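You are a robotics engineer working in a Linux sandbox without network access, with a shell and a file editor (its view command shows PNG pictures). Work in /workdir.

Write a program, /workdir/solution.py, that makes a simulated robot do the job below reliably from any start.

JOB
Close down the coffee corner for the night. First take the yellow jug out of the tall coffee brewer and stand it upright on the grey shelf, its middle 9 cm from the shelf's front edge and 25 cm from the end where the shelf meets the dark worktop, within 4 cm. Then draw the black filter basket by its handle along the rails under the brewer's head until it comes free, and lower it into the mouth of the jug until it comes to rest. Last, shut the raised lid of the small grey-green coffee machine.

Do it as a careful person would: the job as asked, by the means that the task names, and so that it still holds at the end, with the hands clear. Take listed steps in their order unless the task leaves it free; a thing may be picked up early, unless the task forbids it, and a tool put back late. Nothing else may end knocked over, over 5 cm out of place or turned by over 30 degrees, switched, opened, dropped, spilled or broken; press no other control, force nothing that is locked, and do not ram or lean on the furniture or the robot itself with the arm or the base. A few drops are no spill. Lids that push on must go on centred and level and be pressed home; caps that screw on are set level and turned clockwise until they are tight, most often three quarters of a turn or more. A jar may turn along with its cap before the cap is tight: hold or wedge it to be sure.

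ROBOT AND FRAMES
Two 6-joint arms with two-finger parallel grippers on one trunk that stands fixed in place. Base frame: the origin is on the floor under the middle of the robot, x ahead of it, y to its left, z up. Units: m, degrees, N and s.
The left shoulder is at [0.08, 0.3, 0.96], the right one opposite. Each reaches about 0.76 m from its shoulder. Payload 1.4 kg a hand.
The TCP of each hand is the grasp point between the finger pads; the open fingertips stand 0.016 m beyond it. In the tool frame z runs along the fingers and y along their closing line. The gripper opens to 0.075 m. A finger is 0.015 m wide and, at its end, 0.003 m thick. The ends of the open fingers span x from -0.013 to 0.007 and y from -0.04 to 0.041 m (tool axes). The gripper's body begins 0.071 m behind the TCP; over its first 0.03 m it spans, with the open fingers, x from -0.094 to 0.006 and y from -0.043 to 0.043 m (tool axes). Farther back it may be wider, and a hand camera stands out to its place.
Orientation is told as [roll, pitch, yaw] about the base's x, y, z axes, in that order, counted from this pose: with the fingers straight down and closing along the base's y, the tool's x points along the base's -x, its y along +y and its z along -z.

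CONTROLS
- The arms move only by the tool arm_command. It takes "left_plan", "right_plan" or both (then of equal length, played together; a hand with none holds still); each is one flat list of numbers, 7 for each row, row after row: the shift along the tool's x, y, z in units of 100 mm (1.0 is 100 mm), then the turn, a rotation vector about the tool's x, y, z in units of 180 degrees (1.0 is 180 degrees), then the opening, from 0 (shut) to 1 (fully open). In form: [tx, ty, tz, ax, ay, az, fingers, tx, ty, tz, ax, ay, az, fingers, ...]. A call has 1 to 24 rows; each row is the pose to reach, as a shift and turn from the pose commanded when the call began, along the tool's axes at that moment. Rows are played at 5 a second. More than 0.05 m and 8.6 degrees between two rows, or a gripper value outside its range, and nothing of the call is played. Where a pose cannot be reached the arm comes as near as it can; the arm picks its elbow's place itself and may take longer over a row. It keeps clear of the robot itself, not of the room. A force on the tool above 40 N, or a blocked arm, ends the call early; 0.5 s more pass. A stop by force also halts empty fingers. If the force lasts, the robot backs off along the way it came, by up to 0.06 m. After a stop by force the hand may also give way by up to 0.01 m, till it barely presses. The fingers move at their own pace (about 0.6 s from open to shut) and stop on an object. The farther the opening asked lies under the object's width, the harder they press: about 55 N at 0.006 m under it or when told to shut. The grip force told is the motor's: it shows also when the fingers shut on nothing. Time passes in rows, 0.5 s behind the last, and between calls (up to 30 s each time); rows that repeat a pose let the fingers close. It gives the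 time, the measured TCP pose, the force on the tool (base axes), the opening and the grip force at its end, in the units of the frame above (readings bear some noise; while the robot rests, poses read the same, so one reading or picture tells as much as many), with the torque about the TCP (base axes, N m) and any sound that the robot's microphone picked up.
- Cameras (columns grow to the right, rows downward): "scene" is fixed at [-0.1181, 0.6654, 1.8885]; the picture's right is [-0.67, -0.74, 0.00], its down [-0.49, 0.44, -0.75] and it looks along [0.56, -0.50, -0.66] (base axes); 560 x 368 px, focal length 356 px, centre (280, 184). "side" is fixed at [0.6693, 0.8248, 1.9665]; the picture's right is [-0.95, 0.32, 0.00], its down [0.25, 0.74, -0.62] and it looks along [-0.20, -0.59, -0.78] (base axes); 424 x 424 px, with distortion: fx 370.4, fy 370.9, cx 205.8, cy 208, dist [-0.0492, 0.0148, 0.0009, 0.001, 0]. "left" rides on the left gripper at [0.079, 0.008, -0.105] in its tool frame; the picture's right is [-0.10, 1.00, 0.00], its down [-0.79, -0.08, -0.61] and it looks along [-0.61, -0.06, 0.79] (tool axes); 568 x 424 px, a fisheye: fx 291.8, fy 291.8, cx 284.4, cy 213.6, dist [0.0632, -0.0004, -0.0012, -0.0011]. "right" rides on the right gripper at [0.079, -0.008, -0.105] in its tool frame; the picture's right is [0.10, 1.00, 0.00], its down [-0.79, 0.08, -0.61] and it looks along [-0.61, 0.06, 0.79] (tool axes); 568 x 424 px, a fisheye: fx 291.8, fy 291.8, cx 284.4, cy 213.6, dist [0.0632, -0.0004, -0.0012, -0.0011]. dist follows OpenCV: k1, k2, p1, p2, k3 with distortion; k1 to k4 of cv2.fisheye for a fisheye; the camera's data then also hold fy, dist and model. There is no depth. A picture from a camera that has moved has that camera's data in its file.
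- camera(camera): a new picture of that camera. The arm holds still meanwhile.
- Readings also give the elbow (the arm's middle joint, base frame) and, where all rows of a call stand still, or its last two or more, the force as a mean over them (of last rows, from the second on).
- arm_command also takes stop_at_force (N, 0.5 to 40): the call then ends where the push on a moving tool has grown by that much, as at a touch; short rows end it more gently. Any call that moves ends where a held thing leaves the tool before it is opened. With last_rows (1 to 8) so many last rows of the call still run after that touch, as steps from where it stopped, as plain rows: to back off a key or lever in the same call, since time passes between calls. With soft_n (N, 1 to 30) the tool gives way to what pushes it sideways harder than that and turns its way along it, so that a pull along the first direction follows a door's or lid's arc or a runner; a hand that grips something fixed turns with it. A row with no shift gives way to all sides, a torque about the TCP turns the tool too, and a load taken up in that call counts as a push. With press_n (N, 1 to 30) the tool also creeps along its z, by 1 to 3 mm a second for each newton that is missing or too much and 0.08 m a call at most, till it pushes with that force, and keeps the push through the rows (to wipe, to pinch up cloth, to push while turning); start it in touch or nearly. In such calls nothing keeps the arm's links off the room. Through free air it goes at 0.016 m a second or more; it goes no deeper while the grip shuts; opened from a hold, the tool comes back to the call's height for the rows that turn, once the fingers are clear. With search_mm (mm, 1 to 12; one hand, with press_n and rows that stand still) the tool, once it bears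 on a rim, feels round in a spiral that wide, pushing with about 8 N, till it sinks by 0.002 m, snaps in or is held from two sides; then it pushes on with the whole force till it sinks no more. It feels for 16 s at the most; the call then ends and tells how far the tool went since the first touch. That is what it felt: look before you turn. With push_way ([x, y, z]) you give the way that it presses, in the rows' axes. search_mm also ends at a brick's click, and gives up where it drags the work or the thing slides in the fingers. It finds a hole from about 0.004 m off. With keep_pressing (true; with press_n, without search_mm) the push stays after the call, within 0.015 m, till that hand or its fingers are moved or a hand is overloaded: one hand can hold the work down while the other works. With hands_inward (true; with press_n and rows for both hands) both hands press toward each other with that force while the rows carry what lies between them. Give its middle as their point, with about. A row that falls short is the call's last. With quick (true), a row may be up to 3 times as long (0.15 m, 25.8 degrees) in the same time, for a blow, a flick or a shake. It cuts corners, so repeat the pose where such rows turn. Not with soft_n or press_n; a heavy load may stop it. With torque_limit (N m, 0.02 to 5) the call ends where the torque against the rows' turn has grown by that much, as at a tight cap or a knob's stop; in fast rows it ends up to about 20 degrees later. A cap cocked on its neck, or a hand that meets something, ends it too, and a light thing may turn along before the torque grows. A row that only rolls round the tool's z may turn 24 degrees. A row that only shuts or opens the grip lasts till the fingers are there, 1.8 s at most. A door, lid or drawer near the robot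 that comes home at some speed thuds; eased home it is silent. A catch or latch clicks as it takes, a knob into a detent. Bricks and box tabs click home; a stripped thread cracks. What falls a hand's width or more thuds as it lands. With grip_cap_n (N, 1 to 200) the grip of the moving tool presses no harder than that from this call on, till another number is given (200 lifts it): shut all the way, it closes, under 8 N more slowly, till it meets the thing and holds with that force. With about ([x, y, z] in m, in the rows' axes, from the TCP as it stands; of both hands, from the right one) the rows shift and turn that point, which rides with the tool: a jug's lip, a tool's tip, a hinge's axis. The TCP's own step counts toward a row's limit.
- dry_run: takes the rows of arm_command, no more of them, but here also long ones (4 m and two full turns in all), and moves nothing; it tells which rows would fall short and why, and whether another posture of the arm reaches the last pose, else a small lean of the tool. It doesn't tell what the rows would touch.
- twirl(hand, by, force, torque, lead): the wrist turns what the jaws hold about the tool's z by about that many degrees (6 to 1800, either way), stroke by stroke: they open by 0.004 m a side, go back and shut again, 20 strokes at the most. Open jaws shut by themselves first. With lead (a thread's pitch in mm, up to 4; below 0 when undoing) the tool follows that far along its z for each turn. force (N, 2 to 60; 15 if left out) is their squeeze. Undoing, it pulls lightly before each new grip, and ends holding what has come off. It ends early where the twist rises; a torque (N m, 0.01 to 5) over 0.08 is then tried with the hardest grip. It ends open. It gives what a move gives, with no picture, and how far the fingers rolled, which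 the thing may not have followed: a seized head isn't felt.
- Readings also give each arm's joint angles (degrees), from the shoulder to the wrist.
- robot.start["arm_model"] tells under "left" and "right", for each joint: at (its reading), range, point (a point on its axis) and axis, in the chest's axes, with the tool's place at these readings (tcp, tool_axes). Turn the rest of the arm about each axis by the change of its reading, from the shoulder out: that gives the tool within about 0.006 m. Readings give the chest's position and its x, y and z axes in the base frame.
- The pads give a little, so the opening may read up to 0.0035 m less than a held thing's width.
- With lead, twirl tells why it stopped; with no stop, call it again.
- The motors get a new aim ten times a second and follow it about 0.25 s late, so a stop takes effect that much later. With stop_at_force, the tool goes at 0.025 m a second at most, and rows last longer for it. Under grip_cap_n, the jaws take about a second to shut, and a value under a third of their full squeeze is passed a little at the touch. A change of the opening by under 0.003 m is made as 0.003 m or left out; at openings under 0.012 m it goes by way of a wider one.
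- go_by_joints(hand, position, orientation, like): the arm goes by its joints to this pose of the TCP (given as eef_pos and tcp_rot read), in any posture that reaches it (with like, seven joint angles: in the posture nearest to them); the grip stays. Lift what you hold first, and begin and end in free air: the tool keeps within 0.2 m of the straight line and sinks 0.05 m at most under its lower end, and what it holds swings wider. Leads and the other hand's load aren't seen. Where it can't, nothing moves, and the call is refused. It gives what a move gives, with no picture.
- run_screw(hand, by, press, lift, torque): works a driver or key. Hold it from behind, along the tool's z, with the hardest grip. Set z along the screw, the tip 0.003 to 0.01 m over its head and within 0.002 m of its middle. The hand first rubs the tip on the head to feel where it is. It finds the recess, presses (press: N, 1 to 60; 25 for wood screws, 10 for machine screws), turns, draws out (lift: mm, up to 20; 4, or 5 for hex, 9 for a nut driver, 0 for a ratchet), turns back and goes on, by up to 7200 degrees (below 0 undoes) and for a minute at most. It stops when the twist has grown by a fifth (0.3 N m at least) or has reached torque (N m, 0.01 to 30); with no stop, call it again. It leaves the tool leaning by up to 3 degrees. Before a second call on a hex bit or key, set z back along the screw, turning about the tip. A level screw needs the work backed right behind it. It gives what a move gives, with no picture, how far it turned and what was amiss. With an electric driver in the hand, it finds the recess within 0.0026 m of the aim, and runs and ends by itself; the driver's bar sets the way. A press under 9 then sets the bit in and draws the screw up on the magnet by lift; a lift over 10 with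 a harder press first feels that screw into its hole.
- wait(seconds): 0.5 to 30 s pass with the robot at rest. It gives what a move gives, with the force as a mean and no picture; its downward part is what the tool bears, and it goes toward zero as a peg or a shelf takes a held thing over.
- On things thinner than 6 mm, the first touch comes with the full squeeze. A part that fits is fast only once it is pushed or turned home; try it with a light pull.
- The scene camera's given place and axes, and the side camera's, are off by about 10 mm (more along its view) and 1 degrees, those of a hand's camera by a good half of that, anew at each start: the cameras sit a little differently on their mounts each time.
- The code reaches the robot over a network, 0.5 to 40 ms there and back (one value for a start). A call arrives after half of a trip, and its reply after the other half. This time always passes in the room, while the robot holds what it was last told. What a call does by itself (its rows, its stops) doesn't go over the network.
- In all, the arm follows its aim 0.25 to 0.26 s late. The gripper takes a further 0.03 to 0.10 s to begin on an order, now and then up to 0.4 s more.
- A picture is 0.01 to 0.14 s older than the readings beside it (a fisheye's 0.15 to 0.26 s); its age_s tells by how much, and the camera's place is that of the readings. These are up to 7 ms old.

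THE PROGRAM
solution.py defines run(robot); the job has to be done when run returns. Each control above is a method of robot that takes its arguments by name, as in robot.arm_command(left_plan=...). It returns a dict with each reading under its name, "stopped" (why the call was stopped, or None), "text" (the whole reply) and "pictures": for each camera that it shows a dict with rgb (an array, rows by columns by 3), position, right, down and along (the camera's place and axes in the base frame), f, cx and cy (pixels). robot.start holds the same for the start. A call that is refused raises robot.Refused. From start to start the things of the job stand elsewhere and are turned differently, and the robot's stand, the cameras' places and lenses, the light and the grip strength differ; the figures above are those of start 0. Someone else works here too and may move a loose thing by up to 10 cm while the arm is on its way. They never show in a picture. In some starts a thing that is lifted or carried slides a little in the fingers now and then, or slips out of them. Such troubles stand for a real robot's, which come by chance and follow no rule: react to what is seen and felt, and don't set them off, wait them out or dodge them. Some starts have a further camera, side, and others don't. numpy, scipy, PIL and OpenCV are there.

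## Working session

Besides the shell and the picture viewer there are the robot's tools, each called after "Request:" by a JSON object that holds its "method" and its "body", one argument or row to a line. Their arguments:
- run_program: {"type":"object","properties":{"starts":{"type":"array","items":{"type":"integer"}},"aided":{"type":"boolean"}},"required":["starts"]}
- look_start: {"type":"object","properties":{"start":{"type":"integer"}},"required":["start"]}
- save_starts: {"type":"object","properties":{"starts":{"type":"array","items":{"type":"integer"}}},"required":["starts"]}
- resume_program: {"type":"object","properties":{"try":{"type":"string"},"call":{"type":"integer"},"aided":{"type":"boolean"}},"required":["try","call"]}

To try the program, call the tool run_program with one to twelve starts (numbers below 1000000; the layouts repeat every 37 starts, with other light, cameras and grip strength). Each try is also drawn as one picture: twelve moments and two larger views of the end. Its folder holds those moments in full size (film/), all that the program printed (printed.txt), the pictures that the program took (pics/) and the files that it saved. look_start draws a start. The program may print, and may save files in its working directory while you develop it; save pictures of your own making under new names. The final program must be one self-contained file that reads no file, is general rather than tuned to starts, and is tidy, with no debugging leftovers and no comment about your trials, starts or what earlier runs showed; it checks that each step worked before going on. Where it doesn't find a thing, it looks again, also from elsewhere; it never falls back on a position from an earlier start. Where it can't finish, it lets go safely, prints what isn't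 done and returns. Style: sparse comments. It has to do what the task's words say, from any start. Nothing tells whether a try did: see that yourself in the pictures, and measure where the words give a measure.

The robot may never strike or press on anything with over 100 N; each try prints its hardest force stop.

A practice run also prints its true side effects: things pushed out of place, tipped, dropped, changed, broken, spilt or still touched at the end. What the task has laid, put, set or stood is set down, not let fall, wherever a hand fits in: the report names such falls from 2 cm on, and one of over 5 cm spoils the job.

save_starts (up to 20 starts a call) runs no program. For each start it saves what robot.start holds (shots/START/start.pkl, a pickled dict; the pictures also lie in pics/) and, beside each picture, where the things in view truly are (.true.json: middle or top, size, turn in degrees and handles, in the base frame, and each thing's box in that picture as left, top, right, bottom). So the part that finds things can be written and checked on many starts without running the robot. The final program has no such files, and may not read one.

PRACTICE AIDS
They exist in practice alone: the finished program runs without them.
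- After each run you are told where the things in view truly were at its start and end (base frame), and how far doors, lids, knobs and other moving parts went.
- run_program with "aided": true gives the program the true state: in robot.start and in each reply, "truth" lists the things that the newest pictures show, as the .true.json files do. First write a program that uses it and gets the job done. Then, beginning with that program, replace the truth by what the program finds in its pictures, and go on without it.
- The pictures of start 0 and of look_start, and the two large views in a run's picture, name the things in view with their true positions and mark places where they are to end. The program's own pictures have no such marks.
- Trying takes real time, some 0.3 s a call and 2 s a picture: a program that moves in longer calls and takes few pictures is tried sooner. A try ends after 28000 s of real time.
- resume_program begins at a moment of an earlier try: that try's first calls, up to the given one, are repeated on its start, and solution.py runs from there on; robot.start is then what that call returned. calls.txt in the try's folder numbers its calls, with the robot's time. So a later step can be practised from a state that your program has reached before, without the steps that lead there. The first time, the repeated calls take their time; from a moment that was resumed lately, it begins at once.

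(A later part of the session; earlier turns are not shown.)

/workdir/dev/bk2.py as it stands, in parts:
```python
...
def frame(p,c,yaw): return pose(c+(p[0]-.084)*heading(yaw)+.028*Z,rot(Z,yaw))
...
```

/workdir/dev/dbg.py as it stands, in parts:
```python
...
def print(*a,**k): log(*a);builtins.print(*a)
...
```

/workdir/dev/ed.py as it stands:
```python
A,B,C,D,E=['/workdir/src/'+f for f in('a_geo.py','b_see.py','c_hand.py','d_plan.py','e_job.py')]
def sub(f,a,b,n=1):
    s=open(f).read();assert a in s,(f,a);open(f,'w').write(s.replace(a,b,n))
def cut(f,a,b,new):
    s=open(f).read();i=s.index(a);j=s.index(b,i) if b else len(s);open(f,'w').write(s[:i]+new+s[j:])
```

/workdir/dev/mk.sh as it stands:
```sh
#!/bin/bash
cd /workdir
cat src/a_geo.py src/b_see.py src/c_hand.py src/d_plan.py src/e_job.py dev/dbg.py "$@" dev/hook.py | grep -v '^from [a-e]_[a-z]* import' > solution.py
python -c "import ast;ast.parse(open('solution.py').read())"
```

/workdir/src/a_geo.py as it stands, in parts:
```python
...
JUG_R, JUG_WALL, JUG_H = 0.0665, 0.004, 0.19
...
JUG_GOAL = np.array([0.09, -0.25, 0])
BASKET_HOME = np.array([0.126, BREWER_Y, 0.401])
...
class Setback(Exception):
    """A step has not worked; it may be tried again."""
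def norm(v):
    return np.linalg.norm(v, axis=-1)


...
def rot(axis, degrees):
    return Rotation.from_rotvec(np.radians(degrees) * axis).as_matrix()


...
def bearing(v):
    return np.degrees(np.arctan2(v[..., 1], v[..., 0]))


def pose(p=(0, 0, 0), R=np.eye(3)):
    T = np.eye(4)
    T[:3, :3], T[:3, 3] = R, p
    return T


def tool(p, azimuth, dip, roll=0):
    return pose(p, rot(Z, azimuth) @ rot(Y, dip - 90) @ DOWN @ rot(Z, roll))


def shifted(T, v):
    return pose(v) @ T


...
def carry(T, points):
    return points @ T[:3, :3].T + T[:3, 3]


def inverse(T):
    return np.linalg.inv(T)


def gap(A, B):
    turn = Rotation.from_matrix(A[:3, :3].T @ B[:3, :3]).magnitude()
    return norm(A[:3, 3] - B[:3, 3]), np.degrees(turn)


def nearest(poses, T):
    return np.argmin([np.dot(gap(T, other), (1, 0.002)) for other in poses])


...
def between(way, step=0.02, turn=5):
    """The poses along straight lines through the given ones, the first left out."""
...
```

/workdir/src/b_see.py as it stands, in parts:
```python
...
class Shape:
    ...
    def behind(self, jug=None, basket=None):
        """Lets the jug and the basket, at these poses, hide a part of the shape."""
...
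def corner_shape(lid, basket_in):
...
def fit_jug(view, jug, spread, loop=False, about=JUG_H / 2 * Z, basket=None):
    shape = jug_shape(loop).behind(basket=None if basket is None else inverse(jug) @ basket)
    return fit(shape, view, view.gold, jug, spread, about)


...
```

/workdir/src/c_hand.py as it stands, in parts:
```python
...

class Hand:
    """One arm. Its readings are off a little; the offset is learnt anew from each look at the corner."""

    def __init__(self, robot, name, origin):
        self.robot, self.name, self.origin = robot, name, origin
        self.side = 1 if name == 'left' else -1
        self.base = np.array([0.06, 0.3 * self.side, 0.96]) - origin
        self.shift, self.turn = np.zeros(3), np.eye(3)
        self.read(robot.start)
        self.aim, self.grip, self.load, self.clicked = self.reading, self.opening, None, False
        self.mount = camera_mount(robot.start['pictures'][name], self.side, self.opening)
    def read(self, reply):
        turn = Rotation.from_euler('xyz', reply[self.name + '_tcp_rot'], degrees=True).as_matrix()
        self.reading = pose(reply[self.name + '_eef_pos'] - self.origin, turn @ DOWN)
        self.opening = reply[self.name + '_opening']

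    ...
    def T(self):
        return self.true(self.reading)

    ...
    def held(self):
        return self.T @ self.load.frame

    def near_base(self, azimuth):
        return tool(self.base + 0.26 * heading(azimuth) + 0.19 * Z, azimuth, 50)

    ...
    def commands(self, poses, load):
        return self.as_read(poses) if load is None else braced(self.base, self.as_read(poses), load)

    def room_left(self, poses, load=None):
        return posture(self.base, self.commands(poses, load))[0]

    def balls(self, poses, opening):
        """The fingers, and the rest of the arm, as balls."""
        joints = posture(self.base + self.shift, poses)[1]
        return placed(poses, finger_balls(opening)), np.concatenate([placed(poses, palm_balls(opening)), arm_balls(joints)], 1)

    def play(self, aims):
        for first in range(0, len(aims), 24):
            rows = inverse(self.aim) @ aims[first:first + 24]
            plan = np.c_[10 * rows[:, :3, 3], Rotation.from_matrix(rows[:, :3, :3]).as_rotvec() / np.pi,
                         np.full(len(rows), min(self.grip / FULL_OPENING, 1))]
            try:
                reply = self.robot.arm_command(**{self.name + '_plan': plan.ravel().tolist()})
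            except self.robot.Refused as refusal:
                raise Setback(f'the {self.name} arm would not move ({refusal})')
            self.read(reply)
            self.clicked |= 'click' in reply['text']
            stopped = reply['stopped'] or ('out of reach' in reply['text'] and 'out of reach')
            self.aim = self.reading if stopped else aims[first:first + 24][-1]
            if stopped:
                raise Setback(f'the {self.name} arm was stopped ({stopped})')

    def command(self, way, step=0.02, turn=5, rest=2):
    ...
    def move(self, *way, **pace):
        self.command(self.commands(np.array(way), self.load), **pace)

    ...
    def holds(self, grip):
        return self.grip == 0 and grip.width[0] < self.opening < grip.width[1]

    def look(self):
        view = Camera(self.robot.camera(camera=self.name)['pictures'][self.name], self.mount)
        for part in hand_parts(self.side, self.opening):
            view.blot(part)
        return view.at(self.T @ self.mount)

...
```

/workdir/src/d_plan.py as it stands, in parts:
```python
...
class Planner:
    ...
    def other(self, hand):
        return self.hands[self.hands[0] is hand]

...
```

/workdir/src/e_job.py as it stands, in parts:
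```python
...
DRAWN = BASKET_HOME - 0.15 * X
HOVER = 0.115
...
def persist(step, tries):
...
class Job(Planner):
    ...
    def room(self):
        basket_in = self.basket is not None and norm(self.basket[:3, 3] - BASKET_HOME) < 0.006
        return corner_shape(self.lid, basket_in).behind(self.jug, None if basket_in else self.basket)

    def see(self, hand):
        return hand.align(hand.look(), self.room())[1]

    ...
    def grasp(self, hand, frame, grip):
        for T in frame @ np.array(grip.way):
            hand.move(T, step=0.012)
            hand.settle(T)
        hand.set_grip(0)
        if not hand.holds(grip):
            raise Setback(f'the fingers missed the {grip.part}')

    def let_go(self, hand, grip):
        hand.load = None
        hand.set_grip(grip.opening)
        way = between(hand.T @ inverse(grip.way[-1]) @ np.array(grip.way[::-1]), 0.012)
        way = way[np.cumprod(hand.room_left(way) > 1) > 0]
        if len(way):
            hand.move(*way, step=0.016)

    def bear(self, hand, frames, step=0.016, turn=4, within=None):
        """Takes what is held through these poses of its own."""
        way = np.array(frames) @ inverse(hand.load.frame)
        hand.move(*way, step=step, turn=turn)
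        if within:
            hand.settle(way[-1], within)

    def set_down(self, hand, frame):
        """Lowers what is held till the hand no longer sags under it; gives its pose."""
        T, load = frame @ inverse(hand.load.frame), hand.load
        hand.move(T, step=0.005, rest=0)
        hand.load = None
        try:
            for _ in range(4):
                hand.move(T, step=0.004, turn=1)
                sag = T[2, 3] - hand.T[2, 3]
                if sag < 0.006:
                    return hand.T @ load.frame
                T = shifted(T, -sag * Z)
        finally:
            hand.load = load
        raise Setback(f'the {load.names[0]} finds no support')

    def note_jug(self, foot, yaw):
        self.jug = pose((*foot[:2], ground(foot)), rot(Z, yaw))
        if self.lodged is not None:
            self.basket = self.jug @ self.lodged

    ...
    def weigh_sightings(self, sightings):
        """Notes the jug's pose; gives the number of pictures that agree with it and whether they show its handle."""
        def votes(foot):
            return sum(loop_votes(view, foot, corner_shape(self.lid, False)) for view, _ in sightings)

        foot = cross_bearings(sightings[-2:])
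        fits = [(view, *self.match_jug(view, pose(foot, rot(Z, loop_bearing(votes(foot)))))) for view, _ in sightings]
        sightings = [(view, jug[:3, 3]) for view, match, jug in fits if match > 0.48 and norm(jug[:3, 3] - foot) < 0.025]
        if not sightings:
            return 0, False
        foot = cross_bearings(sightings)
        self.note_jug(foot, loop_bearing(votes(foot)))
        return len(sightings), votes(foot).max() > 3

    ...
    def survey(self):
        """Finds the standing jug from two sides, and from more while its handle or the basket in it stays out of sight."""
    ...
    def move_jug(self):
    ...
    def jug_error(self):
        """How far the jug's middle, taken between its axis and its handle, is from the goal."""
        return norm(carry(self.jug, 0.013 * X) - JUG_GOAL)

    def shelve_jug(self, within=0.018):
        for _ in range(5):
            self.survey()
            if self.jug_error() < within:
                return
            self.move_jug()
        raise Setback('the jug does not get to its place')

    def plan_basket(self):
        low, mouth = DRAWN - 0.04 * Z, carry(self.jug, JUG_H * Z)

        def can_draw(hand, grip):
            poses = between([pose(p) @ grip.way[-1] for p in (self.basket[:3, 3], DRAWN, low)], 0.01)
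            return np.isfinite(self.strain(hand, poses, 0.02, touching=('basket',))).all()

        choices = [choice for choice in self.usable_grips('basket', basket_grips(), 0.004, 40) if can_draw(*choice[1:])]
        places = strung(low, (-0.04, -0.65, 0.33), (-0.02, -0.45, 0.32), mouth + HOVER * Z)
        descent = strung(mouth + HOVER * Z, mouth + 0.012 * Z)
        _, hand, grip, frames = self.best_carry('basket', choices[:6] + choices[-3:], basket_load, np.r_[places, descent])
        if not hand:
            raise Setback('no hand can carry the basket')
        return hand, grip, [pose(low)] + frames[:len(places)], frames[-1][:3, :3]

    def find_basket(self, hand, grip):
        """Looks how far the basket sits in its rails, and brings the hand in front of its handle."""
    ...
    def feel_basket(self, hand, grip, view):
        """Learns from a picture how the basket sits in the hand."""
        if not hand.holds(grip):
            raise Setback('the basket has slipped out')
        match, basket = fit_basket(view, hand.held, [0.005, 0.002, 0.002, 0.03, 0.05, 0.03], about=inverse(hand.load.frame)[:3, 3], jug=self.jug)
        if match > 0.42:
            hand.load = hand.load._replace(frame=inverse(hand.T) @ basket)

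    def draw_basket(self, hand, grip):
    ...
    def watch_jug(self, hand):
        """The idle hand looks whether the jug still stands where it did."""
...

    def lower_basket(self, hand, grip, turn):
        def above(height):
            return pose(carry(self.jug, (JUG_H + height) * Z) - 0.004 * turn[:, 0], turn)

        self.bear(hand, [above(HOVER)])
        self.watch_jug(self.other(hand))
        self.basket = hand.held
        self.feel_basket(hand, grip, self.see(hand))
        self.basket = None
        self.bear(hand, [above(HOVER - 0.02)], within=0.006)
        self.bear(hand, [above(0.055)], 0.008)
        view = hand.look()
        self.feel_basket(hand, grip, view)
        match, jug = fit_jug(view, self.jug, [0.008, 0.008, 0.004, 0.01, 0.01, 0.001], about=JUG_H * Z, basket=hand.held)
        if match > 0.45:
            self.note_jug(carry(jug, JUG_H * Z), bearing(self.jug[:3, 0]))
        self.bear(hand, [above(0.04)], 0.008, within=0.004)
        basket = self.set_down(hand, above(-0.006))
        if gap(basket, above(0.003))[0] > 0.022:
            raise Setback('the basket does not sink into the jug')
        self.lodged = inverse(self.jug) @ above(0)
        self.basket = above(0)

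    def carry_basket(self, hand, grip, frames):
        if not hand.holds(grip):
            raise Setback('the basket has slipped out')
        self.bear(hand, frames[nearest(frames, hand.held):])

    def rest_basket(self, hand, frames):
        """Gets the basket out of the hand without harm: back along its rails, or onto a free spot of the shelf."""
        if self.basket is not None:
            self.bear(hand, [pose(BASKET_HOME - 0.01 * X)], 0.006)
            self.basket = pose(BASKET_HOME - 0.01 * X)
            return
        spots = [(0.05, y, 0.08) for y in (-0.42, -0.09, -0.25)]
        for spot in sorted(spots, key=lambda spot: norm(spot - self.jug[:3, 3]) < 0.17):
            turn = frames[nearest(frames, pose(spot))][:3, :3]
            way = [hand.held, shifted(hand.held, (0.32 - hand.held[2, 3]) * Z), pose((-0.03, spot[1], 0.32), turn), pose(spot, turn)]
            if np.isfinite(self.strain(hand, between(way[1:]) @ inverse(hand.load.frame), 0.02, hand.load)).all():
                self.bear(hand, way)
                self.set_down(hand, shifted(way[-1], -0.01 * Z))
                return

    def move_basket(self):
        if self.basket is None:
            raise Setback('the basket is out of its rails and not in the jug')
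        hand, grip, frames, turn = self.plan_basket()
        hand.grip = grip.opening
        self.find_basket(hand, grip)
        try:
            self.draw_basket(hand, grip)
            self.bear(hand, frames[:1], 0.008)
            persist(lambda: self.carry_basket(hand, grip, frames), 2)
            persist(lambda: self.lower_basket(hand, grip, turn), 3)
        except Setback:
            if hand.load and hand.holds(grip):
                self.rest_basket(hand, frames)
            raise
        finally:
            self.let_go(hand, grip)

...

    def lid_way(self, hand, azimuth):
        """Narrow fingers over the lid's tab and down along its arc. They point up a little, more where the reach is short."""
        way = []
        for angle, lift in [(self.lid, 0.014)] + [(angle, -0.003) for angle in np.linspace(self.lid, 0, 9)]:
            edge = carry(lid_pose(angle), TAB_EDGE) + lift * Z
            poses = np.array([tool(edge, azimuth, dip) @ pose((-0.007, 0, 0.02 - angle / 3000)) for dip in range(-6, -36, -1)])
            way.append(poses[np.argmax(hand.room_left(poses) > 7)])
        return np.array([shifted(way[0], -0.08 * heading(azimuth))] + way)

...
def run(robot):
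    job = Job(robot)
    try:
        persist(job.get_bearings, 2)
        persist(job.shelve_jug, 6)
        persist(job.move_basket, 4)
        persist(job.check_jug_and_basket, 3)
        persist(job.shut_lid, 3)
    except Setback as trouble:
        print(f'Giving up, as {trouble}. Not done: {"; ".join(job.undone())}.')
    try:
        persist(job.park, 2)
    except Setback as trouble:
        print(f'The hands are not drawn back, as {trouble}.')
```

```bash
cd /workdir; cat > dev/p4.py <<'EOF'
def test(robot):
    job=Job(robot);h=job.hands[1]
    P=h.near_base(-35)
    h.move(P,step=0.03,turn=7);print('lag',h.reading[:3,3]-h.aim[:3,3],gap(h.reading,h.aim)[1])
    for goal,st in ((P@pose(R=rot(Y,0))@pose((0,0,0)),0),(pose(P[:3,3]+[0,0,0.3],P[:3,:3]),0.03),(tool(P[:3,3],-35,-60),0.03)):
        if not st: continue
        aims=between([h.aim,goal],st,7)
        rows = inverse(h.aim) @ aims[:24]
        plan = np.c_[10 * rows[:, :3, 3], Rotation.from_matrix(rows[:, :3, :3]).as_rotvec() / np.pi, np.ones(len(rows))]
        r=robot.arm_command(right_plan=plan.ravel().tolist());h.read(r)
        print(len(rows),{k:v for k,v in r.items() if k not in('pictures','truth','text') and not k.startswith('left')})
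        print([np.round(gap(a,h.reading),4).tolist() for a in aims])
        import re
        m=re.search(r'row (\d+)',r['text'])
        h.aim=aims[int(m[1])-1] if m else aims[-1]
        h.move(P,step=0.03,turn=7);print('lag',h.reading[:3,3]-h.aim[:3,3],gap(h.reading,h.aim)[1])
        h.aim=h.reading
        h.move(P,step=0.03,turn=7);print('lag',h.reading[:3,3]-h.aim[:3,3],gap(h.reading,h.aim)[1])
EOF
dev/mk.sh dev/p4.py
```

```text
(no output)
```

Request:
{"method": "run_program", "body": {
  "starts": [1],
  "aided": true
}}

```text
start 1: the program ran to its end; ended at 18 s after 7 calls; force stops 0; side effects: none; picture: runs/020_start1/film.png
truly, at the start (base frame, m): yellow coffee jug middle [0.56, -0.227, 1.023], turned 25.0 degrees; coffee shelf top [0.55, 0.2, 0.9], turned -90.0 degrees; mesh filter basket middle [0.524, -0.235, 1.273], turned -90.0 degrees; coffee pad machine lid middle [0.637, -0.018, 1.251], turned to 60.0 degrees (shut 0.0, open 95.0); filter coffee brewer cord middle [0.525, -0.353, 0.922]; filter coffee brewer plug middle [0.51, -0.375, 1.0], turned -180.0 degrees; steel airpot middle [0.684, 0.166, 1.052], turned -152.0 degrees; kitchen roll middle [0.765, 0.3, 1.027], turned -90.0 degrees; coffee pad machine brew button middle [0.516, -0.018, 1.1], slid to -0.0 (shut 0.0, open 0.004); coffee pad machine middle [0.647, -0.018, 1.035], turned -90.0 degrees
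truly, at the end (base frame, m): yellow coffee jug middle [0.56, -0.227, 1.023], turned 25.0 degrees; coffee shelf top [0.55, 0.2, 0.9], turned -90.0 degrees; mesh filter basket middle [0.524, -0.235, 1.273], turned -90.0 degrees; coffee pad machine lid middle [0.637, -0.018, 1.251], turned to 60.0 degrees (shut 0.0, open 95.0); filter coffee brewer plug middle [0.51, -0.375, 1.0], turned -180.0 degrees; filter coffee brewer brew button middle [0.464, -0.297, 1.392], slid to -0.0 (shut 0.0, open 0.004); filter coffee brewer cord middle [0.525, -0.353, 0.922]; steel airpot middle [0.684, 0.166, 1.052], turned -152.0 degrees; kitchen roll middle [0.765, 0.3, 1.027], turned -90.0 degrees; coffee pad machine brew button middle [0.516, -0.018, 1.1], slid to -0.0 (shut 0.0, open 0.004); coffee pad machine middle [0.647, -0.018, 1.035], turned -90.0 degrees
truly, parts that move: coffee pad machine lid turns from 0 (shut) to 95 (open) degrees: 60 at the start, 60 to 60 on the way, 60 at the end; coffee pad machine brew button slides from 0 (shut) to 4 (open) mm: -0 at the start, -0 to -0 on the way, -0 at the end; filter coffee brewer brew button slides from 0 (shut) to 4 (open) mm: -0 at the start, -0 to -0 on the way, -0 at the end
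lag [ 0.     0.    -0.001] 0.47309251656904433
  STOP 2 
10 {'stopped': None, 'time_s': 6.4, 'right_eef_pos': [0.2734, -0.4492, 1.2082], 'right_tcp_rot': [-0.2, -40.5, -35.0], 'right_force': [-1.3, 1.4, -4.2], 'right_ft_torque': [-0.02, -0.04, -0.03], 'right_opening': 0.075, 'right_grasp_force': 0.0, 'right_joint angles': [-34.7, -8.3, 0.0, 60.3, 87.6, 90.4, 0.2], 'right_elbow': [0.0448, -0.2899, 1.2212], 'right hand out of reach, approached as far as the arm can': 'row 3 (row 3: joint 4 at its end (1 is at the shoulder); short by 0.031 m and 0.0 degrees)', "right joints allow a turn about the tool's z of": [120.0, -120.0], 'chest position': [0.0, 0.0001, 0.96], 'chest axes': [[1.0, 0.0, 0.0], [0.0, 1.0, 0.0], [0.0, 0.0, 1.0]]}
[[0.0282, 0.5385], [0.0018, 0.5385], [0.0318, 0.5385], [0.0618, 0.5385], [0.0918, 0.5385], [0.1218, 0.5385], [0.1518, 0.5385], [0.1818, 0.5385], [0.2118, 0.5385], [0.2418, 0.5385]]
lag [ 0.    -0.001 -0.033] 0.25365714057603367
lag [-0.  0. -0.] 0.8062256740744731
  STOP 5 
16 {'stopped': None, 'time_s': 12.9, 'right_eef_pos': [0.2729, -0.4485, 1.1568], 'right_tcp_rot': [179.9, -51.7, 145.3], 'right_force': [-2.4, -1.0, 1.5], 'right_ft_torque': [0.01, 0.05, 0.04], 'right_opening': 0.075, 'right_grasp_force': 0.1, 'right_joint angles': [-35.0, -56.7, 0.0, 174.8, -66.4, 89.8, 0.2], 'right_elbow': [-0.104, -0.1848, 1.105], 'right hand out of reach, approached as far as the arm can': 'row 14 (row 14: joint 3 at its end (1 is at the shoulder); short by 0.002 m and 9.0 degrees)', "right joints allow a turn about the tool's z of": [20.0, -20.0], 'chest position': [0.0, 0.0001, 0.96], 'chest axes': [[1.0, 0.0, 0.0], [0.0, 1.0, 0.0], [0.0, 0.0, 1.0]]}
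[[0.0068, 81.4251], [0.0068, 74.5501], [0.0068, 67.6752], [0.0068, 60.8002], [0.0068, 53.9253], [0.0068, 47.0504], [0.0068, 40.1755], [0.0068, 33.3006], [0.0068, 26.4258], [0.0068, 19.5512], [0.0068, 12.6769], [0.0068, 5.8044], [0.0068, 1.0995], [0.0068, 7.9535], [0.0068, 14.8269], [0.0068, 21.7014]]
lag [-0.     0.001  0.003] 7.910295416243563
lag [ 0.    -0.     0.002] 0.7172693827617016
```

```bash
cd /workdir; cat > /tmp/e.py <<'EOF'
import sys; sys.path.insert(0,'dev')
from ed import *
sub(C,"""            stopped = reply['stopped'] or ('out of reach' in reply['text'] and 'out of reach')
            self.aim = self.reading if stopped else aims[first:first + 24][-1]
            if stopped:
                raise Setback(f'the {self.name} arm was stopped ({stopped})')
""","""            self.aim = aims[first:first + 24][-1]
            if reply['stopped']:
                self.aim = self.reading
                raise Setback(f'the {self.name} arm was stopped ({reply["stopped"]})')
            if 'out of reach' in reply['text']:
                self.aim = self.commands(self.T[None], self.load)[0]
                raise Setback(f'the {self.name} arm is at the end of its reach')
""")
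sub(C,"""    def balls(self, poses, opening):""","""    def holding_at(self, frame):
        \"\"\"The tool pose that puts the held thing there, leaning it a little if the arm's limits ask for that.\"\"\"
        options = pose(frame[:3, 3]) @ LEANS @ pose(R=frame[:3, :3]) @ inverse(self.load.frame)
        return options[np.argmax(self.room_left(options, self.load) > 2)]

    def balls(self, poses, opening):""")
sub(C,"""

class Hand:""","""
LEANS = np.array([pose(R=rot(sign * axis, angle)) for angle in range(15) for axis in (Z, Y, X) for sign in (1, -1)])


class Hand:""")
sub(E,"""        way = np.array(frames) @ inverse(hand.load.frame)
        hand.move(*way, step=step, turn=turn)""","""        way = [hand.holding_at(frame) for frame in between([hand.held, *frames], 0.03, 10)]
        hand.move(*way, step=step, turn=turn)""")
sub(E,"T, load = frame @ inverse(hand.load.frame), hand.load","T, load = hand.holding_at(frame), hand.load")
EOF
python /tmp/e.py; git status 2>/dev/null | head -3
```

```text
(no output)
```

```bash
cd /workdir; cat > /tmp/e.py <<'EOF'
import sys; sys.path.insert(0,'dev')
from ed import *
sub(E,"for frame in between([hand.held, *frames], 0.03, 10)]","for frame in frames]")
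EOF
python /tmp/e.py; cat dev/rs.py dev/t4.py; cat dev/mm.py
```

```text
from vw import *
from e_job import *
def restore(path):
    hs,d,busy=pickle.load(open('/workdir/runs/'+path,'rb'));j=Job.__new__(Job);vars(j).update(d);j.hands=[]
    for v in hs:
        h=Hand.__new__(Hand);vars(h).update(v);h.load=h.load and Load(*h.load);j.hands.append(h)
    j.busy=next((h for h in j.hands if h.name==busy),None);return j
from st2 import *
import e_job
from e_job import *
np.set_printoptions(precision=2,suppress=True)
def ang(T): return np.round([bearing(T[:3,2]),-np.degrees(np.arcsin(T[2,2]))]).astype(int).tolist()
for s,(o,J,yaw) in enumerate(layouts()):
    if len(sys.argv)>1 and str(s) not in sys.argv: continue
    P=Job.__new__(Job);Planner.__init__(P,[fake('left',o),fake('right',o)]);P.busy=P.lodged=None;P.seated=P.latched=False;print(s,o[:2]-[.44,.67],yaw,end=': ');t0=time.time()
    for h in P.hands:
        h.reading=P.home(h)
        def mv(*way,h=h,**k):
            if len(way)>1: print(h.name[0]+str(len(way)),end=' ')
            h.reading=way[-1]
        h.move=mv
    def look(place,n):
        for h,T in itertools.islice(P.vantages(place),n): print(h.name[0],ang(T)[0],end=',',sep='');h.opening=h.grip=.075;P.go(h,T)
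    try:
        P.jug=J;look(np.array([.12,BREWER_Y,0]),5)
        while P.jug_error()>.02:
            h,g,fr=P.plan_jug();h.opening=h.grip=g.opening;print('|',g.part,end=' ');P.go(h,P.jug@g.way[0]);P.jug=fr[-1].copy();P.jug[2,3]=ground(P.jug[:3,3]);h.reading=P.jug@g.way[0]
            look(JUG_GOAL if P.jug[1,3]>-.5 else np.array([.12,BREWER_Y,0]),2)
        h,g,fr,turn=P.plan_basket();print('|B',h.name[0],ang(g.way[-1]),round(g.way[-1][2,1]),round(wrap(bearing(turn[:,0])-bearing(P.jug[:3,0]))),end=' ');h.opening=h.grip=g.opening;P.go(h,P.basket@g.way[0]);P.basket=pose(carry(P.jug,.196*Z),turn);h.reading=P.basket@g.way[0]
        look(JUG_GOAL,5)
        options=[]
        for hand, azimuth in itertools.product(P.hands, range(-40, 41, 5)):
            way = P.lid_way(hand, azimuth)
            if P.leeway(hand, way, 0.014, touching=('lid',))[1].min() > 0.022: options.append((way[2, 2, 2] + 0.002 * abs(azimuth), hand, azimuth))
        cost, hand, azimuth = min(options, key=lambda option: option[0]);way=P.lid_way(hand,azimuth)
        hand.grip=.014;print('|L',hand.name[0],ang(way[2]),end='');P.go(hand,way[0]);P.lid=0;hand.opening=.014;hand.reading=shifted(way[-1],.03*Z-.11*heading(azimuth));P.park()
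    except Setback as e: print('!!',e,end='')
    print(round(time.time()-t0,1))
import sys,glob,cv2
sys.path.insert(0,'/workdir/dev')
from mont import mont
cols,sc=int(sys.argv[1]),float(sys.argv[2]);fs=[f for p in sys.argv[3:] for f in sorted(glob.glob('/workdir/runs/'+p))]
ims=[cv2.imread(f) for f in fs]
ims=[i[::-1,::-1] if '/pics/' in f and ('left' in f or 'right' in f) else i for i,f in zip(ims,fs)]
w=max(i.shape[1] for i in ims);ims=[cv2.resize(i,None,fx=w/i.shape[1],fy=w/i.shape[1]) for i in ims]
mont(ims,'/workdir/dev/m.png',cols,sc,[f.split('/')[3][4:]+' '+f.split('/')[-1][:-4] for f in fs])
```

```bash
cd /workdir; cat > /tmp/e.py <<'EOF'
import sys; sys.path.insert(0,'dev')
from ed import *
sub(E,"""        basket_in = self.basket is not None and norm(self.basket[:3, 3] - BASKET_HOME) < 0.006
        return corner_shape(self.lid, basket_in).behind(self.jug, None if basket_in else self.basket)
""","""        basket = self.busy.held if self.busy and self.busy.load and self.basket is None else self.basket
        basket_in = basket is not None and norm(basket[:3, 3] - BASKET_HOME) < 0.006
        return corner_shape(self.lid, basket_in).behind(self.jug, None if basket_in else basket)
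""")
sub(E,"""        self.basket = hand.held
        self.feel_basket(hand, grip, self.see(hand))
        self.basket = None
""","""        self.feel_basket(hand, grip, self.see(hand))
""")
cut(E,"    def shelve_jug","    def plan_basket","")
sub(E,"""        if not sightings:
            raise Setback('the jug is not to be seen on the shelf')
""","""        if not sightings or self.jug_error() > 0.03:
            raise Setback('the jug is not to be seen on its place')
""")
sub(E,"""        self.lodged = inverse(self.jug) @ above(0)
        self.basket = above(0)
""","""        self.lodge(turn)

    def lodge(self, turn):
        \"\"\"Notes that the basket is to be looked for in the jug.\"\"\"
        self.basket = pose(carry(self.jug, JUG_H * Z) - 0.004 * turn[:, 0], turn)
        self.lodged = inverse(self.jug) @ self.basket
""")
cut(E,"    def rest_basket","    def lid_way",'''    def return_basket(self, hand, grip, frames):
        """Gets the basket out of the hand without harm: back the way it came, and into its rails."""
        home = pose(BASKET_HOME - 0.008 * X)
        if self.basket is None:
            way = frames[nearest(frames, hand.held)::-1]
            self.bear(hand, [shifted(hand.held, (way[0][2, 3] - hand.held[2, 3]) * Z), *way])
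            self.feel_basket(hand, grip, self.see(hand))
            self.bear(hand, [pose(DRAWN + 0.007 * Z)], 0.008, within=0.003)
            self.bear(hand, [shifted(home, 0.007 * Z)], 0.006)
        self.bear(hand, [home], 0.006)
        self.basket = home

    def move_basket(self):
        hand, grip, frames, turn = self.plan_basket()
        hand.grip = grip.opening
        self.find_basket(hand, grip)
        try:
            self.draw_basket(hand, grip)
            self.bear(hand, frames[:1], 0.008)
            persist(lambda: self.carry_basket(hand, grip, frames), 2)
            persist(lambda: self.lower_basket(hand, grip, turn), 3)
        except Setback:
            if hand.load and hand.holds(grip):
                persist(lambda: self.return_basket(hand, grip, frames), 2)
            raise
        finally:
            if self.basket is None:
                self.lodge(turn)
            self.let_go(hand, grip)

    def place_jug_and_basket(self):
        """Looks how things stand and takes the step that is due, till the jug is on its place with the basket in it."""
        for _ in range(7):
            self.survey()
            if self.jug_error() > (0.018 if self.lodged is None else 0.024):
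                self.move_jug()
            elif self.lodged is None:
                self.move_basket()
            elif self.seated:
                return
            else:
                raise Setback('the basket is not to be seen in the jug')
        raise Setback('the jug does not get to its place')

''')
sub(E,"""        self.lodge(turn)

    def lodge(self, turn):
        \"\"\"Notes that the basket is to be looked for in the jug.\"\"\"
        self.basket = pose(carry(self.jug, JUG_H * Z) - 0.004 * turn[:, 0], turn)
        self.lodged = inverse(self.jug) @ self.basket
""","")
sub(E,"""            if self.basket is None:
                self.lodge(turn)
""","""            if self.basket is None:
                self.basket = self.over_jug(0, turn)
                self.lodged = inverse(self.jug) @ self.basket
""")
cut(E,"    def lower_basket","    def carry_basket",'''    def over_jug(self, height, turn):
        return pose(carry(self.jug, (JUG_H + height) * Z) - 0.004 * turn[:, 0], turn)

    def lower_basket(self, hand, grip, turn):
        self.bear(hand, [self.over_jug(HOVER, turn)])
        self.watch_jug(self.other(hand))
        self.feel_basket(hand, grip, self.see(hand))
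        self.bear(hand, [self.over_jug(HOVER - 0.02, turn)], within=0.006)
        self.bear(hand, [self.over_jug(0.055, turn)], 0.008)
        view = hand.look()
        self.feel_basket(hand, grip, view)
        match, jug = fit_jug(view, self.jug, [0.008, 0.008, 0.004, 0.01, 0.01, 0.001], about=JUG_H * Z, basket=hand.held)
        if match > 0.45:
            self.note_jug(carry(jug, JUG_H * Z), bearing(self.jug[:3, 0]))
        self.bear(hand, [self.over_jug(0.04, turn)], 0.008, within=0.004)
        basket = self.set_down(hand, self.over_jug(-0.006, turn))
        if gap(basket, self.over_jug(0.003, turn))[0] > 0.022:
            raise Setback('the basket does not sink into the jug')

''')
sub(E,"""        persist(job.shelve_jug, 6)
        persist(job.move_basket, 4)
        persist(job.check_jug_and_basket, 3)
""","""        persist(job.place_jug_and_basket, 8)
""")
sub(E,"""        if not hand.holds(grip):
            raise Setback('the basket has slipped out')
        self.bear(hand, frames[nearest""","""        self.bear(hand, frames[nearest""")
sub(E,"""    def bear(self, hand, frames, step=0.016, turn=4, within=None):
        \"\"\"Takes what is held through these poses of its own.\"\"\"
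""","""    def bear(self, hand, frames, step=0.016, turn=4, within=None):
        \"\"\"Takes what is held through these poses of its own.\"\"\"
        if hand.opening < 0.003:
            raise Setback(f'the {hand.load.names[0]} has slipped out')
""")
sub(E,"""    def carry_basket(self, hand, grip, frames):
        self.bear(hand, frames[nearest(frames, hand.held):])

""","")
sub(E,"persist(lambda: self.carry_basket(hand, grip, frames), 2)","persist(lambda: self.bear(hand, frames[nearest(frames, hand.held):]), 2)")
EOF
python /tmp/e.py; dev/mk.sh; grep -n "width\|holds" src/*.py | cut -c1-170
```

```text
src/a_geo.py:33:Grip = namedtuple('Grip', 'part way opening width merit')
src/c_hand.py:101:    def holds(self, grip):
src/c_hand.py:102:        return self.grip == 0 and grip.width[0] < self.opening < grip.width[1]
src/e_job.py:68:        if not hand.holds(grip):
src/e_job.py:187:        if not hand.holds(grip):
src/e_job.py:237:            if hand.load and hand.holds(grip):
src/e_job.py:284:        if not hand.holds(grip):
src/e_job.py:360:            if hand.load and hand.holds(grip):
```

```bash
cd /workdir; cat > dev/p5.py <<'EOF'
_lb=Job.lower_basket;_cnt=[0]
JUG_GOAL+=(0.01,0.05,0)
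def _lb2(s,hand,grip,turn):
    _cnt[0]+=1
    if _cnt[0]<=3:
        if _cnt[0]==1: s.bear(hand,[s.over_jug(HOVER,turn)]);s.bear(hand,[s.over_jug(0.07,turn)])
        raise Setback('TEST')
    _lb(s,hand,grip,turn)
    JUG_GOAL[:]=(0.09,-0.25,0)
Job.lower_basket=_lb2
EOF
dev/mk.sh dev/p5.py
```

```text
(no output)
```

Request:
{"method": "run_program", "body": {
  "starts": [82,1,18,21],
  "aided": true
}}

```text
start 82: the program ran to its end; ended at 382 s after 177 calls; force stops 0; side effects: filter basket on the floor; picture: runs/021_start82/film.png
truly, at the start (base frame, m): yellow coffee jug middle [0.561, -0.13, 1.023], turned -77.0 degrees; coffee shelf top [0.55, 0.3, 0.9], turned -90.0 degrees; mesh filter basket middle [0.524, -0.135, 1.273], turned -90.0 degrees; coffee pad machine lid middle [0.637, 0.082, 1.251], turned to 60.0 degrees (shut 0.0, open 95.0); filter coffee brewer plug middle [0.51, -0.275, 1.0], turned -180.0 degrees; coffee pad machine brew button middle [0.516, 0.082, 1.1], slid to -0.0 (shut 0.0, open 0.004); steel airpot middle [0.684, 0.266, 1.052], turned -152.0 degrees; coffee pad machine middle [0.647, 0.082, 1.035], turned -90.0 degrees; kitchen roll middle [0.765, 0.4, 1.027], turned -90.0 degrees; pad machine water tank middle [0.742, 0.082, 1.038], turned -90.0 degrees
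truly, at the end (base frame, m): yellow coffee jug middle [0.535, 0.46, 0.995], turned -101.0 degrees; coffee shelf top [0.55, 0.3, 0.9], turned -90.0 degrees; mesh filter basket middle [-0.309, -0.208, 0.087], turned 11.0 degrees; coffee pad machine lid middle [0.637, 0.082, 1.251], turned to 60.0 degrees (shut 0.0, open 95.0); filter coffee brewer plug middle [0.51, -0.275, 1.0], turned -180.0 degrees; filter coffee brewer cord middle [0.525, -0.253, 0.922]; filter coffee brewer brew button middle [0.464, -0.197, 1.392], slid to -0.0 (shut 0.0, open 0.004)
truly, parts that move: coffee pad machine lid turns from 0 (shut) to 95 (open) degrees: 60 at the start, 60 to 60 on the way, 60 at the end; coffee pad machine brew button slides from 0 (shut) to 4 (open) mm: -0 at the start, -0 to -0 on the way, -0 at the end; steel airpot lid turns from 0 (shut) to 105 (open) degrees: -0 at the start, -0 to -0 on the way, -0 at the end; steel airpot pump button slides from 0 (shut) to 32 (open) mm: -0 at the start, -0 to -0 on the way, -0 at the end; filter coffee brewer brew button slides from 0 (shut) to 4 (open) mm: -0 at the start, -0 to -0 on the way, -0 at the end; filter coffee brewer tank lid turns from 0 (shut) to 100 (open) degrees: -0 at the start, -0 to -0 on the way, -0 at the end
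SURVEY [ 0.113 -0.773] -78 truth [ 0.115 -0.775  0.028] yaw -77.0 tilt 0
PLAN right loop az,dip [ 4. 10.] roll 0.0 G [ 0.108 -0.006  0.126] -> yaw -118
SURVEY [ 0.057 -0.8  ] -104 truth [ 0.057 -0.801  0.028] yaw -104.0 tilt 0
PLAN left loop az,dip [-13.5   0. ] roll 0.0 G [0.109 0.006 0.125] -> yaw -104
SURVEY [ 0.1   -0.185] -102 truth [ 0.1   -0.184  0.   ] yaw -101.0 tilt 0
PLAN left handle az,dip [  0. -20.] roll 0.0 G [-0.119  0.    -0.002] -> yaw 10
Trying again, as TEST.
Trying again, as TEST.
  SOUND 96 ['heard: thud, thud']
Trying again, as TEST.
SURVEY [ 0.1   -0.185] -102 truth [ 0.1   -0.184  0.   ] yaw -101.0 tilt 0
PLAN left handle az,dip [-60.   0.] roll 1.0 G [-0.123  0.     0.   ] -> yaw 40
Trying again, as the fingers missed the handle.
SURVEY [ 0.1   -0.185] -102 truth [ 0.1   -0.184  0.   ] yaw -101.0 tilt 0
PLAN left handle az,dip [  0. -20.] roll 0.0 G [-0.119  0.    -0.002] -> yaw 10
Trying again, as the basket is not to be seen in its rails.
SURVEY [ 0.1   -0.185] -102 truth [ 0.1   -0.184  0.   ] yaw -101.0 tilt 0
PLAN left handle az,dip [  0. -20.] roll 0.0 G [-0.119  0.    -0.002] -> yaw 10
Trying again, as the basket is not to be seen in its rails.
SURVEY [ 0.1   -0.185] -102 truth [ 0.1   -0.184  0.   ] yaw -101.0 tilt 0
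PLAN left handle az,dip [  0. -20.] roll 0.0 G [-0.119  0.    -0.002] -> yaw 10
Trying again, as the basket is not to be seen in its rails.
SURVEY [ 0.1   -0.185] -102 truth [ 0.1   -0.184  0.   ] yaw -101.0 tilt 0
PLAN left handle az,dip [  0. -20.] roll 0.0 G [-0.119  0.    -0.002] -> yaw 10
Trying again, as the basket is not to be seen in its rails.
SURVEY [ 0.1   -0.185] -102 truth [ 0.1   -0.184  0.   ] yaw -101.0 tilt 0
PLAN left handle az,dip [  0. -20.] roll 0.0 G [-0.119  0.    -0.002] -> yaw 10
Trying again, as the basket is not to be seen in its rails.
SURVEY [ 0.1   -0.185] -102 truth [ 0.1   -0.184  0.   ] yaw -101.0 tilt 0
PLAN left handle az,dip [  0. -20.] roll 0.0 G [-0.119  0.    -0.002] -> yaw 10
Giving up, as the basket is not to be seen in its rails. Not done: lowering the basket into the jug; shutting the lid.

start 1: the program ran to its end; ended at 289 s after 149 calls; force stops 0; side effects: none; picture: runs/021_start1/film.png
truly, at the start (base frame, m): yellow coffee jug middle [0.56, -0.227, 1.023], turned 25.0 degrees; coffee shelf top [0.55, 0.2, 0.9], turned -90.0 degrees; mesh filter basket middle [0.524, -0.235, 1.273], turned -90.0 degrees; coffee pad machine lid middle [0.637, -0.018, 1.251], turned to 60.0 degrees (shut 0.0, open 95.0); filter coffee brewer cord middle [0.525, -0.353, 0.922]; filter coffee brewer plug middle [0.51, -0.375, 1.0], turned -180.0 degrees; steel airpot middle [0.684, 0.166, 1.052], turned -152.0 degrees; kitchen roll middle [0.765, 0.3, 1.027], turned -90.0 degrees; coffee pad machine brew button middle [0.516, -0.018, 1.1], slid to -0.0 (shut 0.0, open 0.004); coffee pad machine middle [0.647, -0.018, 1.035], turned -90.0 degrees
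truly, at the end (base frame, m): yellow coffee jug middle [0.535, 0.334, 0.995], turned 87.0 degrees; mesh filter basket middle [0.496, 0.283, 1.059], turned -57.0 degrees; coffee pad machine lid middle [0.637, -0.018, 1.251], turned to 60.0 degrees (shut 0.0, open 95.0); filter coffee brewer plug middle [0.51, -0.375, 1.0], turned -180.0 degrees; filter coffee brewer brew button middle [0.464, -0.297, 1.392], slid to -0.0 (shut 0.0, open 0.004); filter coffee brewer cord middle [0.525, -0.353, 0.922]; kitchen roll middle [0.765, 0.3, 1.027], turned -90.0 degrees; steel airpot middle [0.684, 0.166, 1.052], turned -152.0 degrees; steel airpot lid middle [0.715, 0.163, 1.23], turned to -0.0 degrees (shut 0.0, open 105.0)
truly, parts that move: coffee pad machine lid turns from 0 (shut) to 95 (open) degrees: 60 at the start, 60 to 60 on the way, 60 at the end; coffee pad machine brew button slides from 0 (shut) to 4 (open) mm: -0 at the start, -0 to -0 on the way, -0 at the end; filter coffee brewer brew button slides from 0 (shut) to 4 (open) mm: -0 at the start, -0 to -0 on the way, -0 at the end; filter coffee brewer tank lid turns from 0 (shut) to 100 (open) degrees: -0 at the start, -0 to -0 on the way, -0 at the end; steel airpot lid turns from 0 (shut) to 105 (open) degrees: -0 at the start, -0 to -0 on the way, -0 at the end; steel airpot pump button slides from 0 (shut) to 32 (open) mm: -0 at the start, -0 to -0 on the way, -0 at the end
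SURVEY [ 0.095 -0.808] 27 truth [ 0.096 -0.808  0.028] yaw 25.0 tilt 0
PLAN right rim az,dip [-3. 20.] roll 0.0 G [0.038 0.049 0.184] -> yaw 87
SURVEY [ 0.061 -0.8  ] 87 truth [ 0.063 -0.8    0.028] yaw 87.0 tilt 0
PLAN left loop az,dip [-23.   0.] roll 0.0 G [ 0.107 -0.006  0.09 ] -> yaw 107
SURVEY [ 0.099 -0.221] 111 truth [ 0.097 -0.219  0.   ] yaw 111.0 tilt 0
PLAN right handle az,dip [  0. -10.] roll 0.0 G [-0.119  0.    -0.002] -> yaw 50
Trying again, as TEST.
Trying again, as TEST.
Trying again, as TEST.
SURVEY [ 0.097 -0.228] 108 truth [ 0.096 -0.227  0.   ] yaw 108.0 tilt 0
PLAN right handle az,dip [  0. -10.] roll 0.0 G [-0.119  0.    -0.002] -> yaw 50
SURVEY [ 0.094 -0.23 ] 108 truth [ 0.093 -0.229  0.   ] yaw 106.0 tilt 0
PLAN left loop az,dip [-12.   0.] roll 0.0 G [ 0.106 -0.005  0.125] -> yaw 108
^^^^^^^^^^^^^^^^^^^^^^^^^^^^
  File "solution.py", line 1048, in persist
    return step()
  File "solution.py", line 1409, in place_jug_and_basket
    self.move_jug()
    ~~~~~~~~~~~~~^^
  File "solution.py", line 1539, in g
    try: r=f(s,*a,**k)
           ~^^^^^^^^^^
  File "solution.py", line 1539, in g
    try: r=f(s,*a,**k)
           ~^^^^^^^^^^
  File "solution.py", line 1268, in move_jug
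    self.bear(hand, leg)
    ~~~~~~~~~^^^^^^^^^^^
  File "solution.py", line 1119, in bear
    hand.move(*way, step=step, turn=turn)
    ~~~~~~~~~^^^^^^^^^^^^^^^^^^^^^^^^^^^^
  File "solution.py", line 1538, in g
    if before: before(s,*a,**k)
               ~~~~~~^^^^^^^^^^
  File "solution.py", line 1550, in <lambda>
    _wrap(Hand,'move',before=lambda h,*w,**k:setattr(h,'_want',w[-1]))
                                                               ~^^^^
IndexError: tuple index out of range

start 18: the program ran to its end; ended at 501 s after 264 calls; force stops 0; side effects: filter basket was dropped, not set down; picture: runs/021_start18/film.png
truly, at the start (base frame, m): yellow coffee jug middle [0.599, -0.176, 1.023], turned 59.0 degrees; coffee shelf top [0.55, 0.25, 0.9], turned -90.0 degrees; mesh filter basket middle [0.524, -0.185, 1.273], turned -90.0 degrees; coffee pad machine lid middle [0.637, 0.032, 1.251], turned to 60.0 degrees (shut 0.0, open 95.0); filter coffee brewer plug middle [0.51, -0.325, 1.0], turned -180.0 degrees; steel airpot middle [0.684, 0.216, 1.052], turned -152.0 degrees; coffee pad machine brew button middle [0.516, 0.032, 1.1], slid to -0.0 (shut 0.0, open 0.004); coffee pad machine middle [0.647, 0.032, 1.035], turned -90.0 degrees; kitchen roll middle [0.765, 0.35, 1.027], turned -90.0 degrees
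truly, at the end (base frame, m): yellow coffee jug middle [0.525, 0.42, 0.995], turned 165.0 degrees; coffee shelf top [0.55, 0.25, 0.9], turned -90.0 degrees; mesh filter basket middle [0.327, 0.13, 0.032], turned -17.0 degrees; coffee pad machine lid middle [0.637, 0.032, 1.251], turned to 60.0 degrees (shut 0.0, open 95.0); filter coffee brewer plug middle [0.51, -0.325, 1.0], turned -180.0 degrees; filter coffee brewer brew button middle [0.464, -0.247, 1.392], slid to -0.0 (shut 0.0, open 0.004); filter coffee brewer cord middle [0.525, -0.303, 0.922]
truly, parts that move: coffee pad machine lid turns from 0 (shut) to 95 (open) degrees: 60 at the start, 60 to 60 on the way, 60 at the end; coffee pad machine brew button slides from 0 (shut) to 4 (open) mm: -0 at the start, -0 to -0 on the way, -0 at the end; steel airpot lid turns from 0 (shut) to 105 (open) degrees: -0 at the start, -0 to -0 on the way, -0 at the end; filter coffee brewer brew button slides from 0 (shut) to 4 (open) mm: -0 at the start, -0 to -0 on the way, -0 at the end; filter coffee brewer tank lid turns from 0 (shut) to 100 (open) degrees: -0 at the start, -0 to -0 on the way, -0 at the end; steel airpot pump button slides from 0 (shut) to 32 (open) mm: -0 at the start, -0 to -0 on the way, -0 at the end
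SURVEY [ 0.143 -0.818] 58 truth [ 0.146 -0.818  0.028] yaw 59.0 tilt 0
PLAN right rim az,dip [-1.5 15. ] roll 0.0 G [-0.049 -0.038  0.187] -> yaw 75
SURVEY [ 0.081 -0.803] 66 truth [ 0.082 -0.804  0.028] yaw 66.0 tilt 0
PLAN right loop az,dip [-8.  0.] roll 0.0 G [0.107 0.006 0.125] -> yaw 133
SURVEY [ 0.065 -0.805] 135 truth [ 0.064 -0.805  0.028] yaw 134.0 tilt 0
PLAN left loop az,dip [-45.   0.] roll 0.0 G [0.103 0.    0.125] -> yaw 165
SURVEY [ 0.111 -0.207] 165 truth [ 0.109 -0.207  0.   ] yaw 165.0 tilt 0
PLAN left handle az,dip [-60.   0.] roll 1.0 G [-0.123  0.     0.   ] -> yaw 30
Trying again, as TEST.
Trying again, as TEST.
Trying again, as TEST.
  SOUND 124 ['heard: thud, thud']
SURVEY [ 0.112 -0.207] 165 truth [ 0.109 -0.207  0.   ] yaw 165.0 tilt 0
PLAN left handle az,dip [-60.   0.] roll 1.0 G [-0.123  0.     0.   ] -> yaw 30
Trying again, as the fingers missed the handle.
SURVEY [ 0.112 -0.207] 166 truth [ 0.109 -0.207  0.   ] yaw 165.0 tilt 0
PLAN left handle az,dip [-60.   0.] roll 1.0 G [-0.123  0.     0.   ] -> yaw 30
Trying again, as the fingers missed the handle.
SURVEY [ 0.112 -0.207] 166 truth [ 0.109 -0.207  0.   ] yaw 165.0 tilt 0
PLAN left handle az,dip [-60.   0.] roll 1.0 G [-0.123  0.     0.   ] -> yaw 30
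Trying again, as the fingers missed the handle.
SURVEY [ 0.112 -0.207] 165 truth [ 0.109 -0.207  0.   ] yaw 165.0 tilt 0
PLAN left handle az,dip [-60.   0.] roll 1.0 G [-0.123  0.     0.   ] -> yaw 30
Trying again, as the fingers missed the handle.
SURVEY [ 0.112 -0.207] 166 truth [ 0.109 -0.207  0.   ] yaw 165.0 tilt 0
PLAN left handle az,dip [-60.   0.] roll 1.0 G [-0.123  0.     0.   ] -> yaw 30
Trying again, as the fingers missed the handle.
SURVEY [ 0.112 -0.207] 166 truth [ 0.109 -0.207  0.   ] yaw 165.0 tilt 0
PLAN left handle az,dip [-60.   0.] roll 1.0 G [-0.123  0.     0.   ] -> yaw 30
Trying again, as the fingers missed the handle.
SURVEY [ 0.111 -0.207] 166 truth [ 0.109 -0.207  0.   ] yaw 165.0 tilt 0
PLAN left handle az,dip [-60.   0.] roll 1.0 G [-0.123  0.     0.   ] -> yaw 30
Giving up, as the fingers missed the handle. Not done: lowering the basket into the jug; shutting the lid.

start 21: the program ran to its end; ended at 244 s after 121 calls; force stops 0; side effects: none; picture: runs/021_start21/film.png
truly, at the start (base frame, m): yellow coffee jug middle [0.525, -0.259, 1.023], turned -96.0 degrees; coffee shelf top [0.5, 0.15, 0.9], turned -90.0 degrees; mesh filter basket middle [0.474, -0.285, 1.273], turned -90.0 degrees; coffee pad machine lid middle [0.587, -0.068, 1.251], turned to 60.0 degrees (shut 0.0, open 95.0); filter coffee brewer cord middle [0.475, -0.403, 0.922]; filter coffee brewer plug middle [0.46, -0.425, 1.0], turned -180.0 degrees; coffee pad machine brew button middle [0.466, -0.068, 1.1], slid to -0.0 (shut 0.0, open 0.004); coffee pad machine middle [0.597, -0.068, 1.035], turned -90.0 degrees; steel airpot middle [0.634, 0.116, 1.052], turned -152.0 degrees; kitchen roll middle [0.715, 0.25, 1.027], turned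 -90.0 degrees
truly, at the end (base frame, m): yellow coffee jug middle [0.487, 0.257, 0.995], turned -74.0 degrees; coffee shelf top [0.5, 0.15, 0.9], turned -90.0 degrees; mesh filter basket middle [0.45, 0.248, 1.06], turned -38.0 degrees; coffee pad machine lid middle [0.587, -0.068, 1.251], turned to 60.0 degrees (shut 0.0, open 95.0); coffee pad machine brew button middle [0.466, -0.068, 1.1], slid to -0.0 (shut 0.0, open 0.004); steel airpot middle [0.634, 0.116, 1.052], turned -152.0 degrees; coffee pad machine middle [0.597, -0.068, 1.035], turned -90.0 degrees; steel airpot lid middle [0.665, 0.113, 1.23], turned to -0.0 degrees (shut 0.0, open 105.0); kitchen roll middle [0.715, 0.25, 1.027], turned -90.0 degrees; steel airpot pump button middle [0.665, 0.113, 1.288], slid to -0.0 (shut 0.0, open 0.032); pad machine water tank middle [0.692, -0.068, 1.038], turned -90.0 degrees; coffee pad machine plug middle [0.781, -0.142, 1.02], turned -90.0 degrees; coffee pad machine cord middle [0.753, -0.142, 0.931]
truly, parts that move: coffee pad machine lid turns from 0 (shut) to 95 (open) degrees: 60 at the start, 60 to 60 on the way, 60 at the end; coffee pad machine brew button slides from 0 (shut) to 4 (open) mm: -0 at the start, -0 to -0 on the way, -0 at the end; steel airpot lid turns from 0 (shut) to 105 (open) degrees: -0 at the start, -0 to -0 on the way, -0 at the end; steel airpot pump button slides from 0 (shut) to 32 (open) mm: -0 at the start, -0 to -0 on the way, -0 at the end; filter coffee brewer brew button slides from 0 (shut) to 4 (open) mm: -0 at the start, -0 to -0 on the way, -0 at the end; filter coffee brewer tank lid turns from 0 (shut) to 100 (open) degrees: -0 at the start, -0 to -0 on the way, -0 at the end
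SURVEY [ 0.137 -0.753] -94 truth [ 0.138 -0.753  0.028] yaw -96.0 tilt 0
PLAN right loop az,dip [5.5 0. ] roll 0.0 G [0.108 0.006 0.125] -> yaw -84
SURVEY [ 0.103 -0.195] -84 truth [ 0.102 -0.195  0.   ] yaw -83.0 tilt 0
PLAN right handle az,dip [0. 0.] roll -1.0 G [-0.123  0.     0.   ] -> yaw 40
Trying again, as TEST.
Trying again, as TEST.
Trying again, as TEST.
SURVEY [ 0.102 -0.195] -84 truth [ 0.102 -0.195  0.   ] yaw -83.0 tilt 0
PLAN right handle az,dip [0. 0.] roll -1.0 G [-0.123  0.     0.   ] -> yaw 40
SURVEY [ 0.1   -0.199] -84 truth [ 0.1   -0.199  0.   ] yaw -84.0 tilt 0
PLAN right loop az,dip [36. 10.] roll 0.0 G [0.106 0.005 0.124] -> yaw -84
^^^^^^^^^^^^^^^^^^^^^^^^^^^^
  File "solution.py", line 1048, in persist
    return step()
  File "solution.py", line 1409, in place_jug_and_basket
    self.move_jug()
    ~~~~~~~~~~~~~^^
  File "solution.py", line 1539, in g
    try: r=f(s,*a,**k)
           ~^^^^^^^^^^
  File "solution.py", line 1539, in g
    try: r=f(s,*a,**k)
           ~^^^^^^^^^^
  File "solution.py", line 1268, in move_jug
    self.bear(hand, leg)
    ~~~~~~~~~^^^^^^^^^^^
  File "solution.py", line 1119, in bear
    hand.move(*way, step=step, turn=turn)
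    ~~~~~~~~~^^^^^^^^^^^^^^^^^^^^^^^^^^^^
  File "solution.py", line 1538, in g
    if before: before(s,*a,**k)
               ~~~~~~^^^^^^^^^^
  File "solution.py", line 1550, in <lambda>
    _wrap(Hand,'move',before=lambda h,*w,**k:setattr(h,'_want',w[-1]))
                                                               ~^^^^
IndexError: tuple index out of range
```

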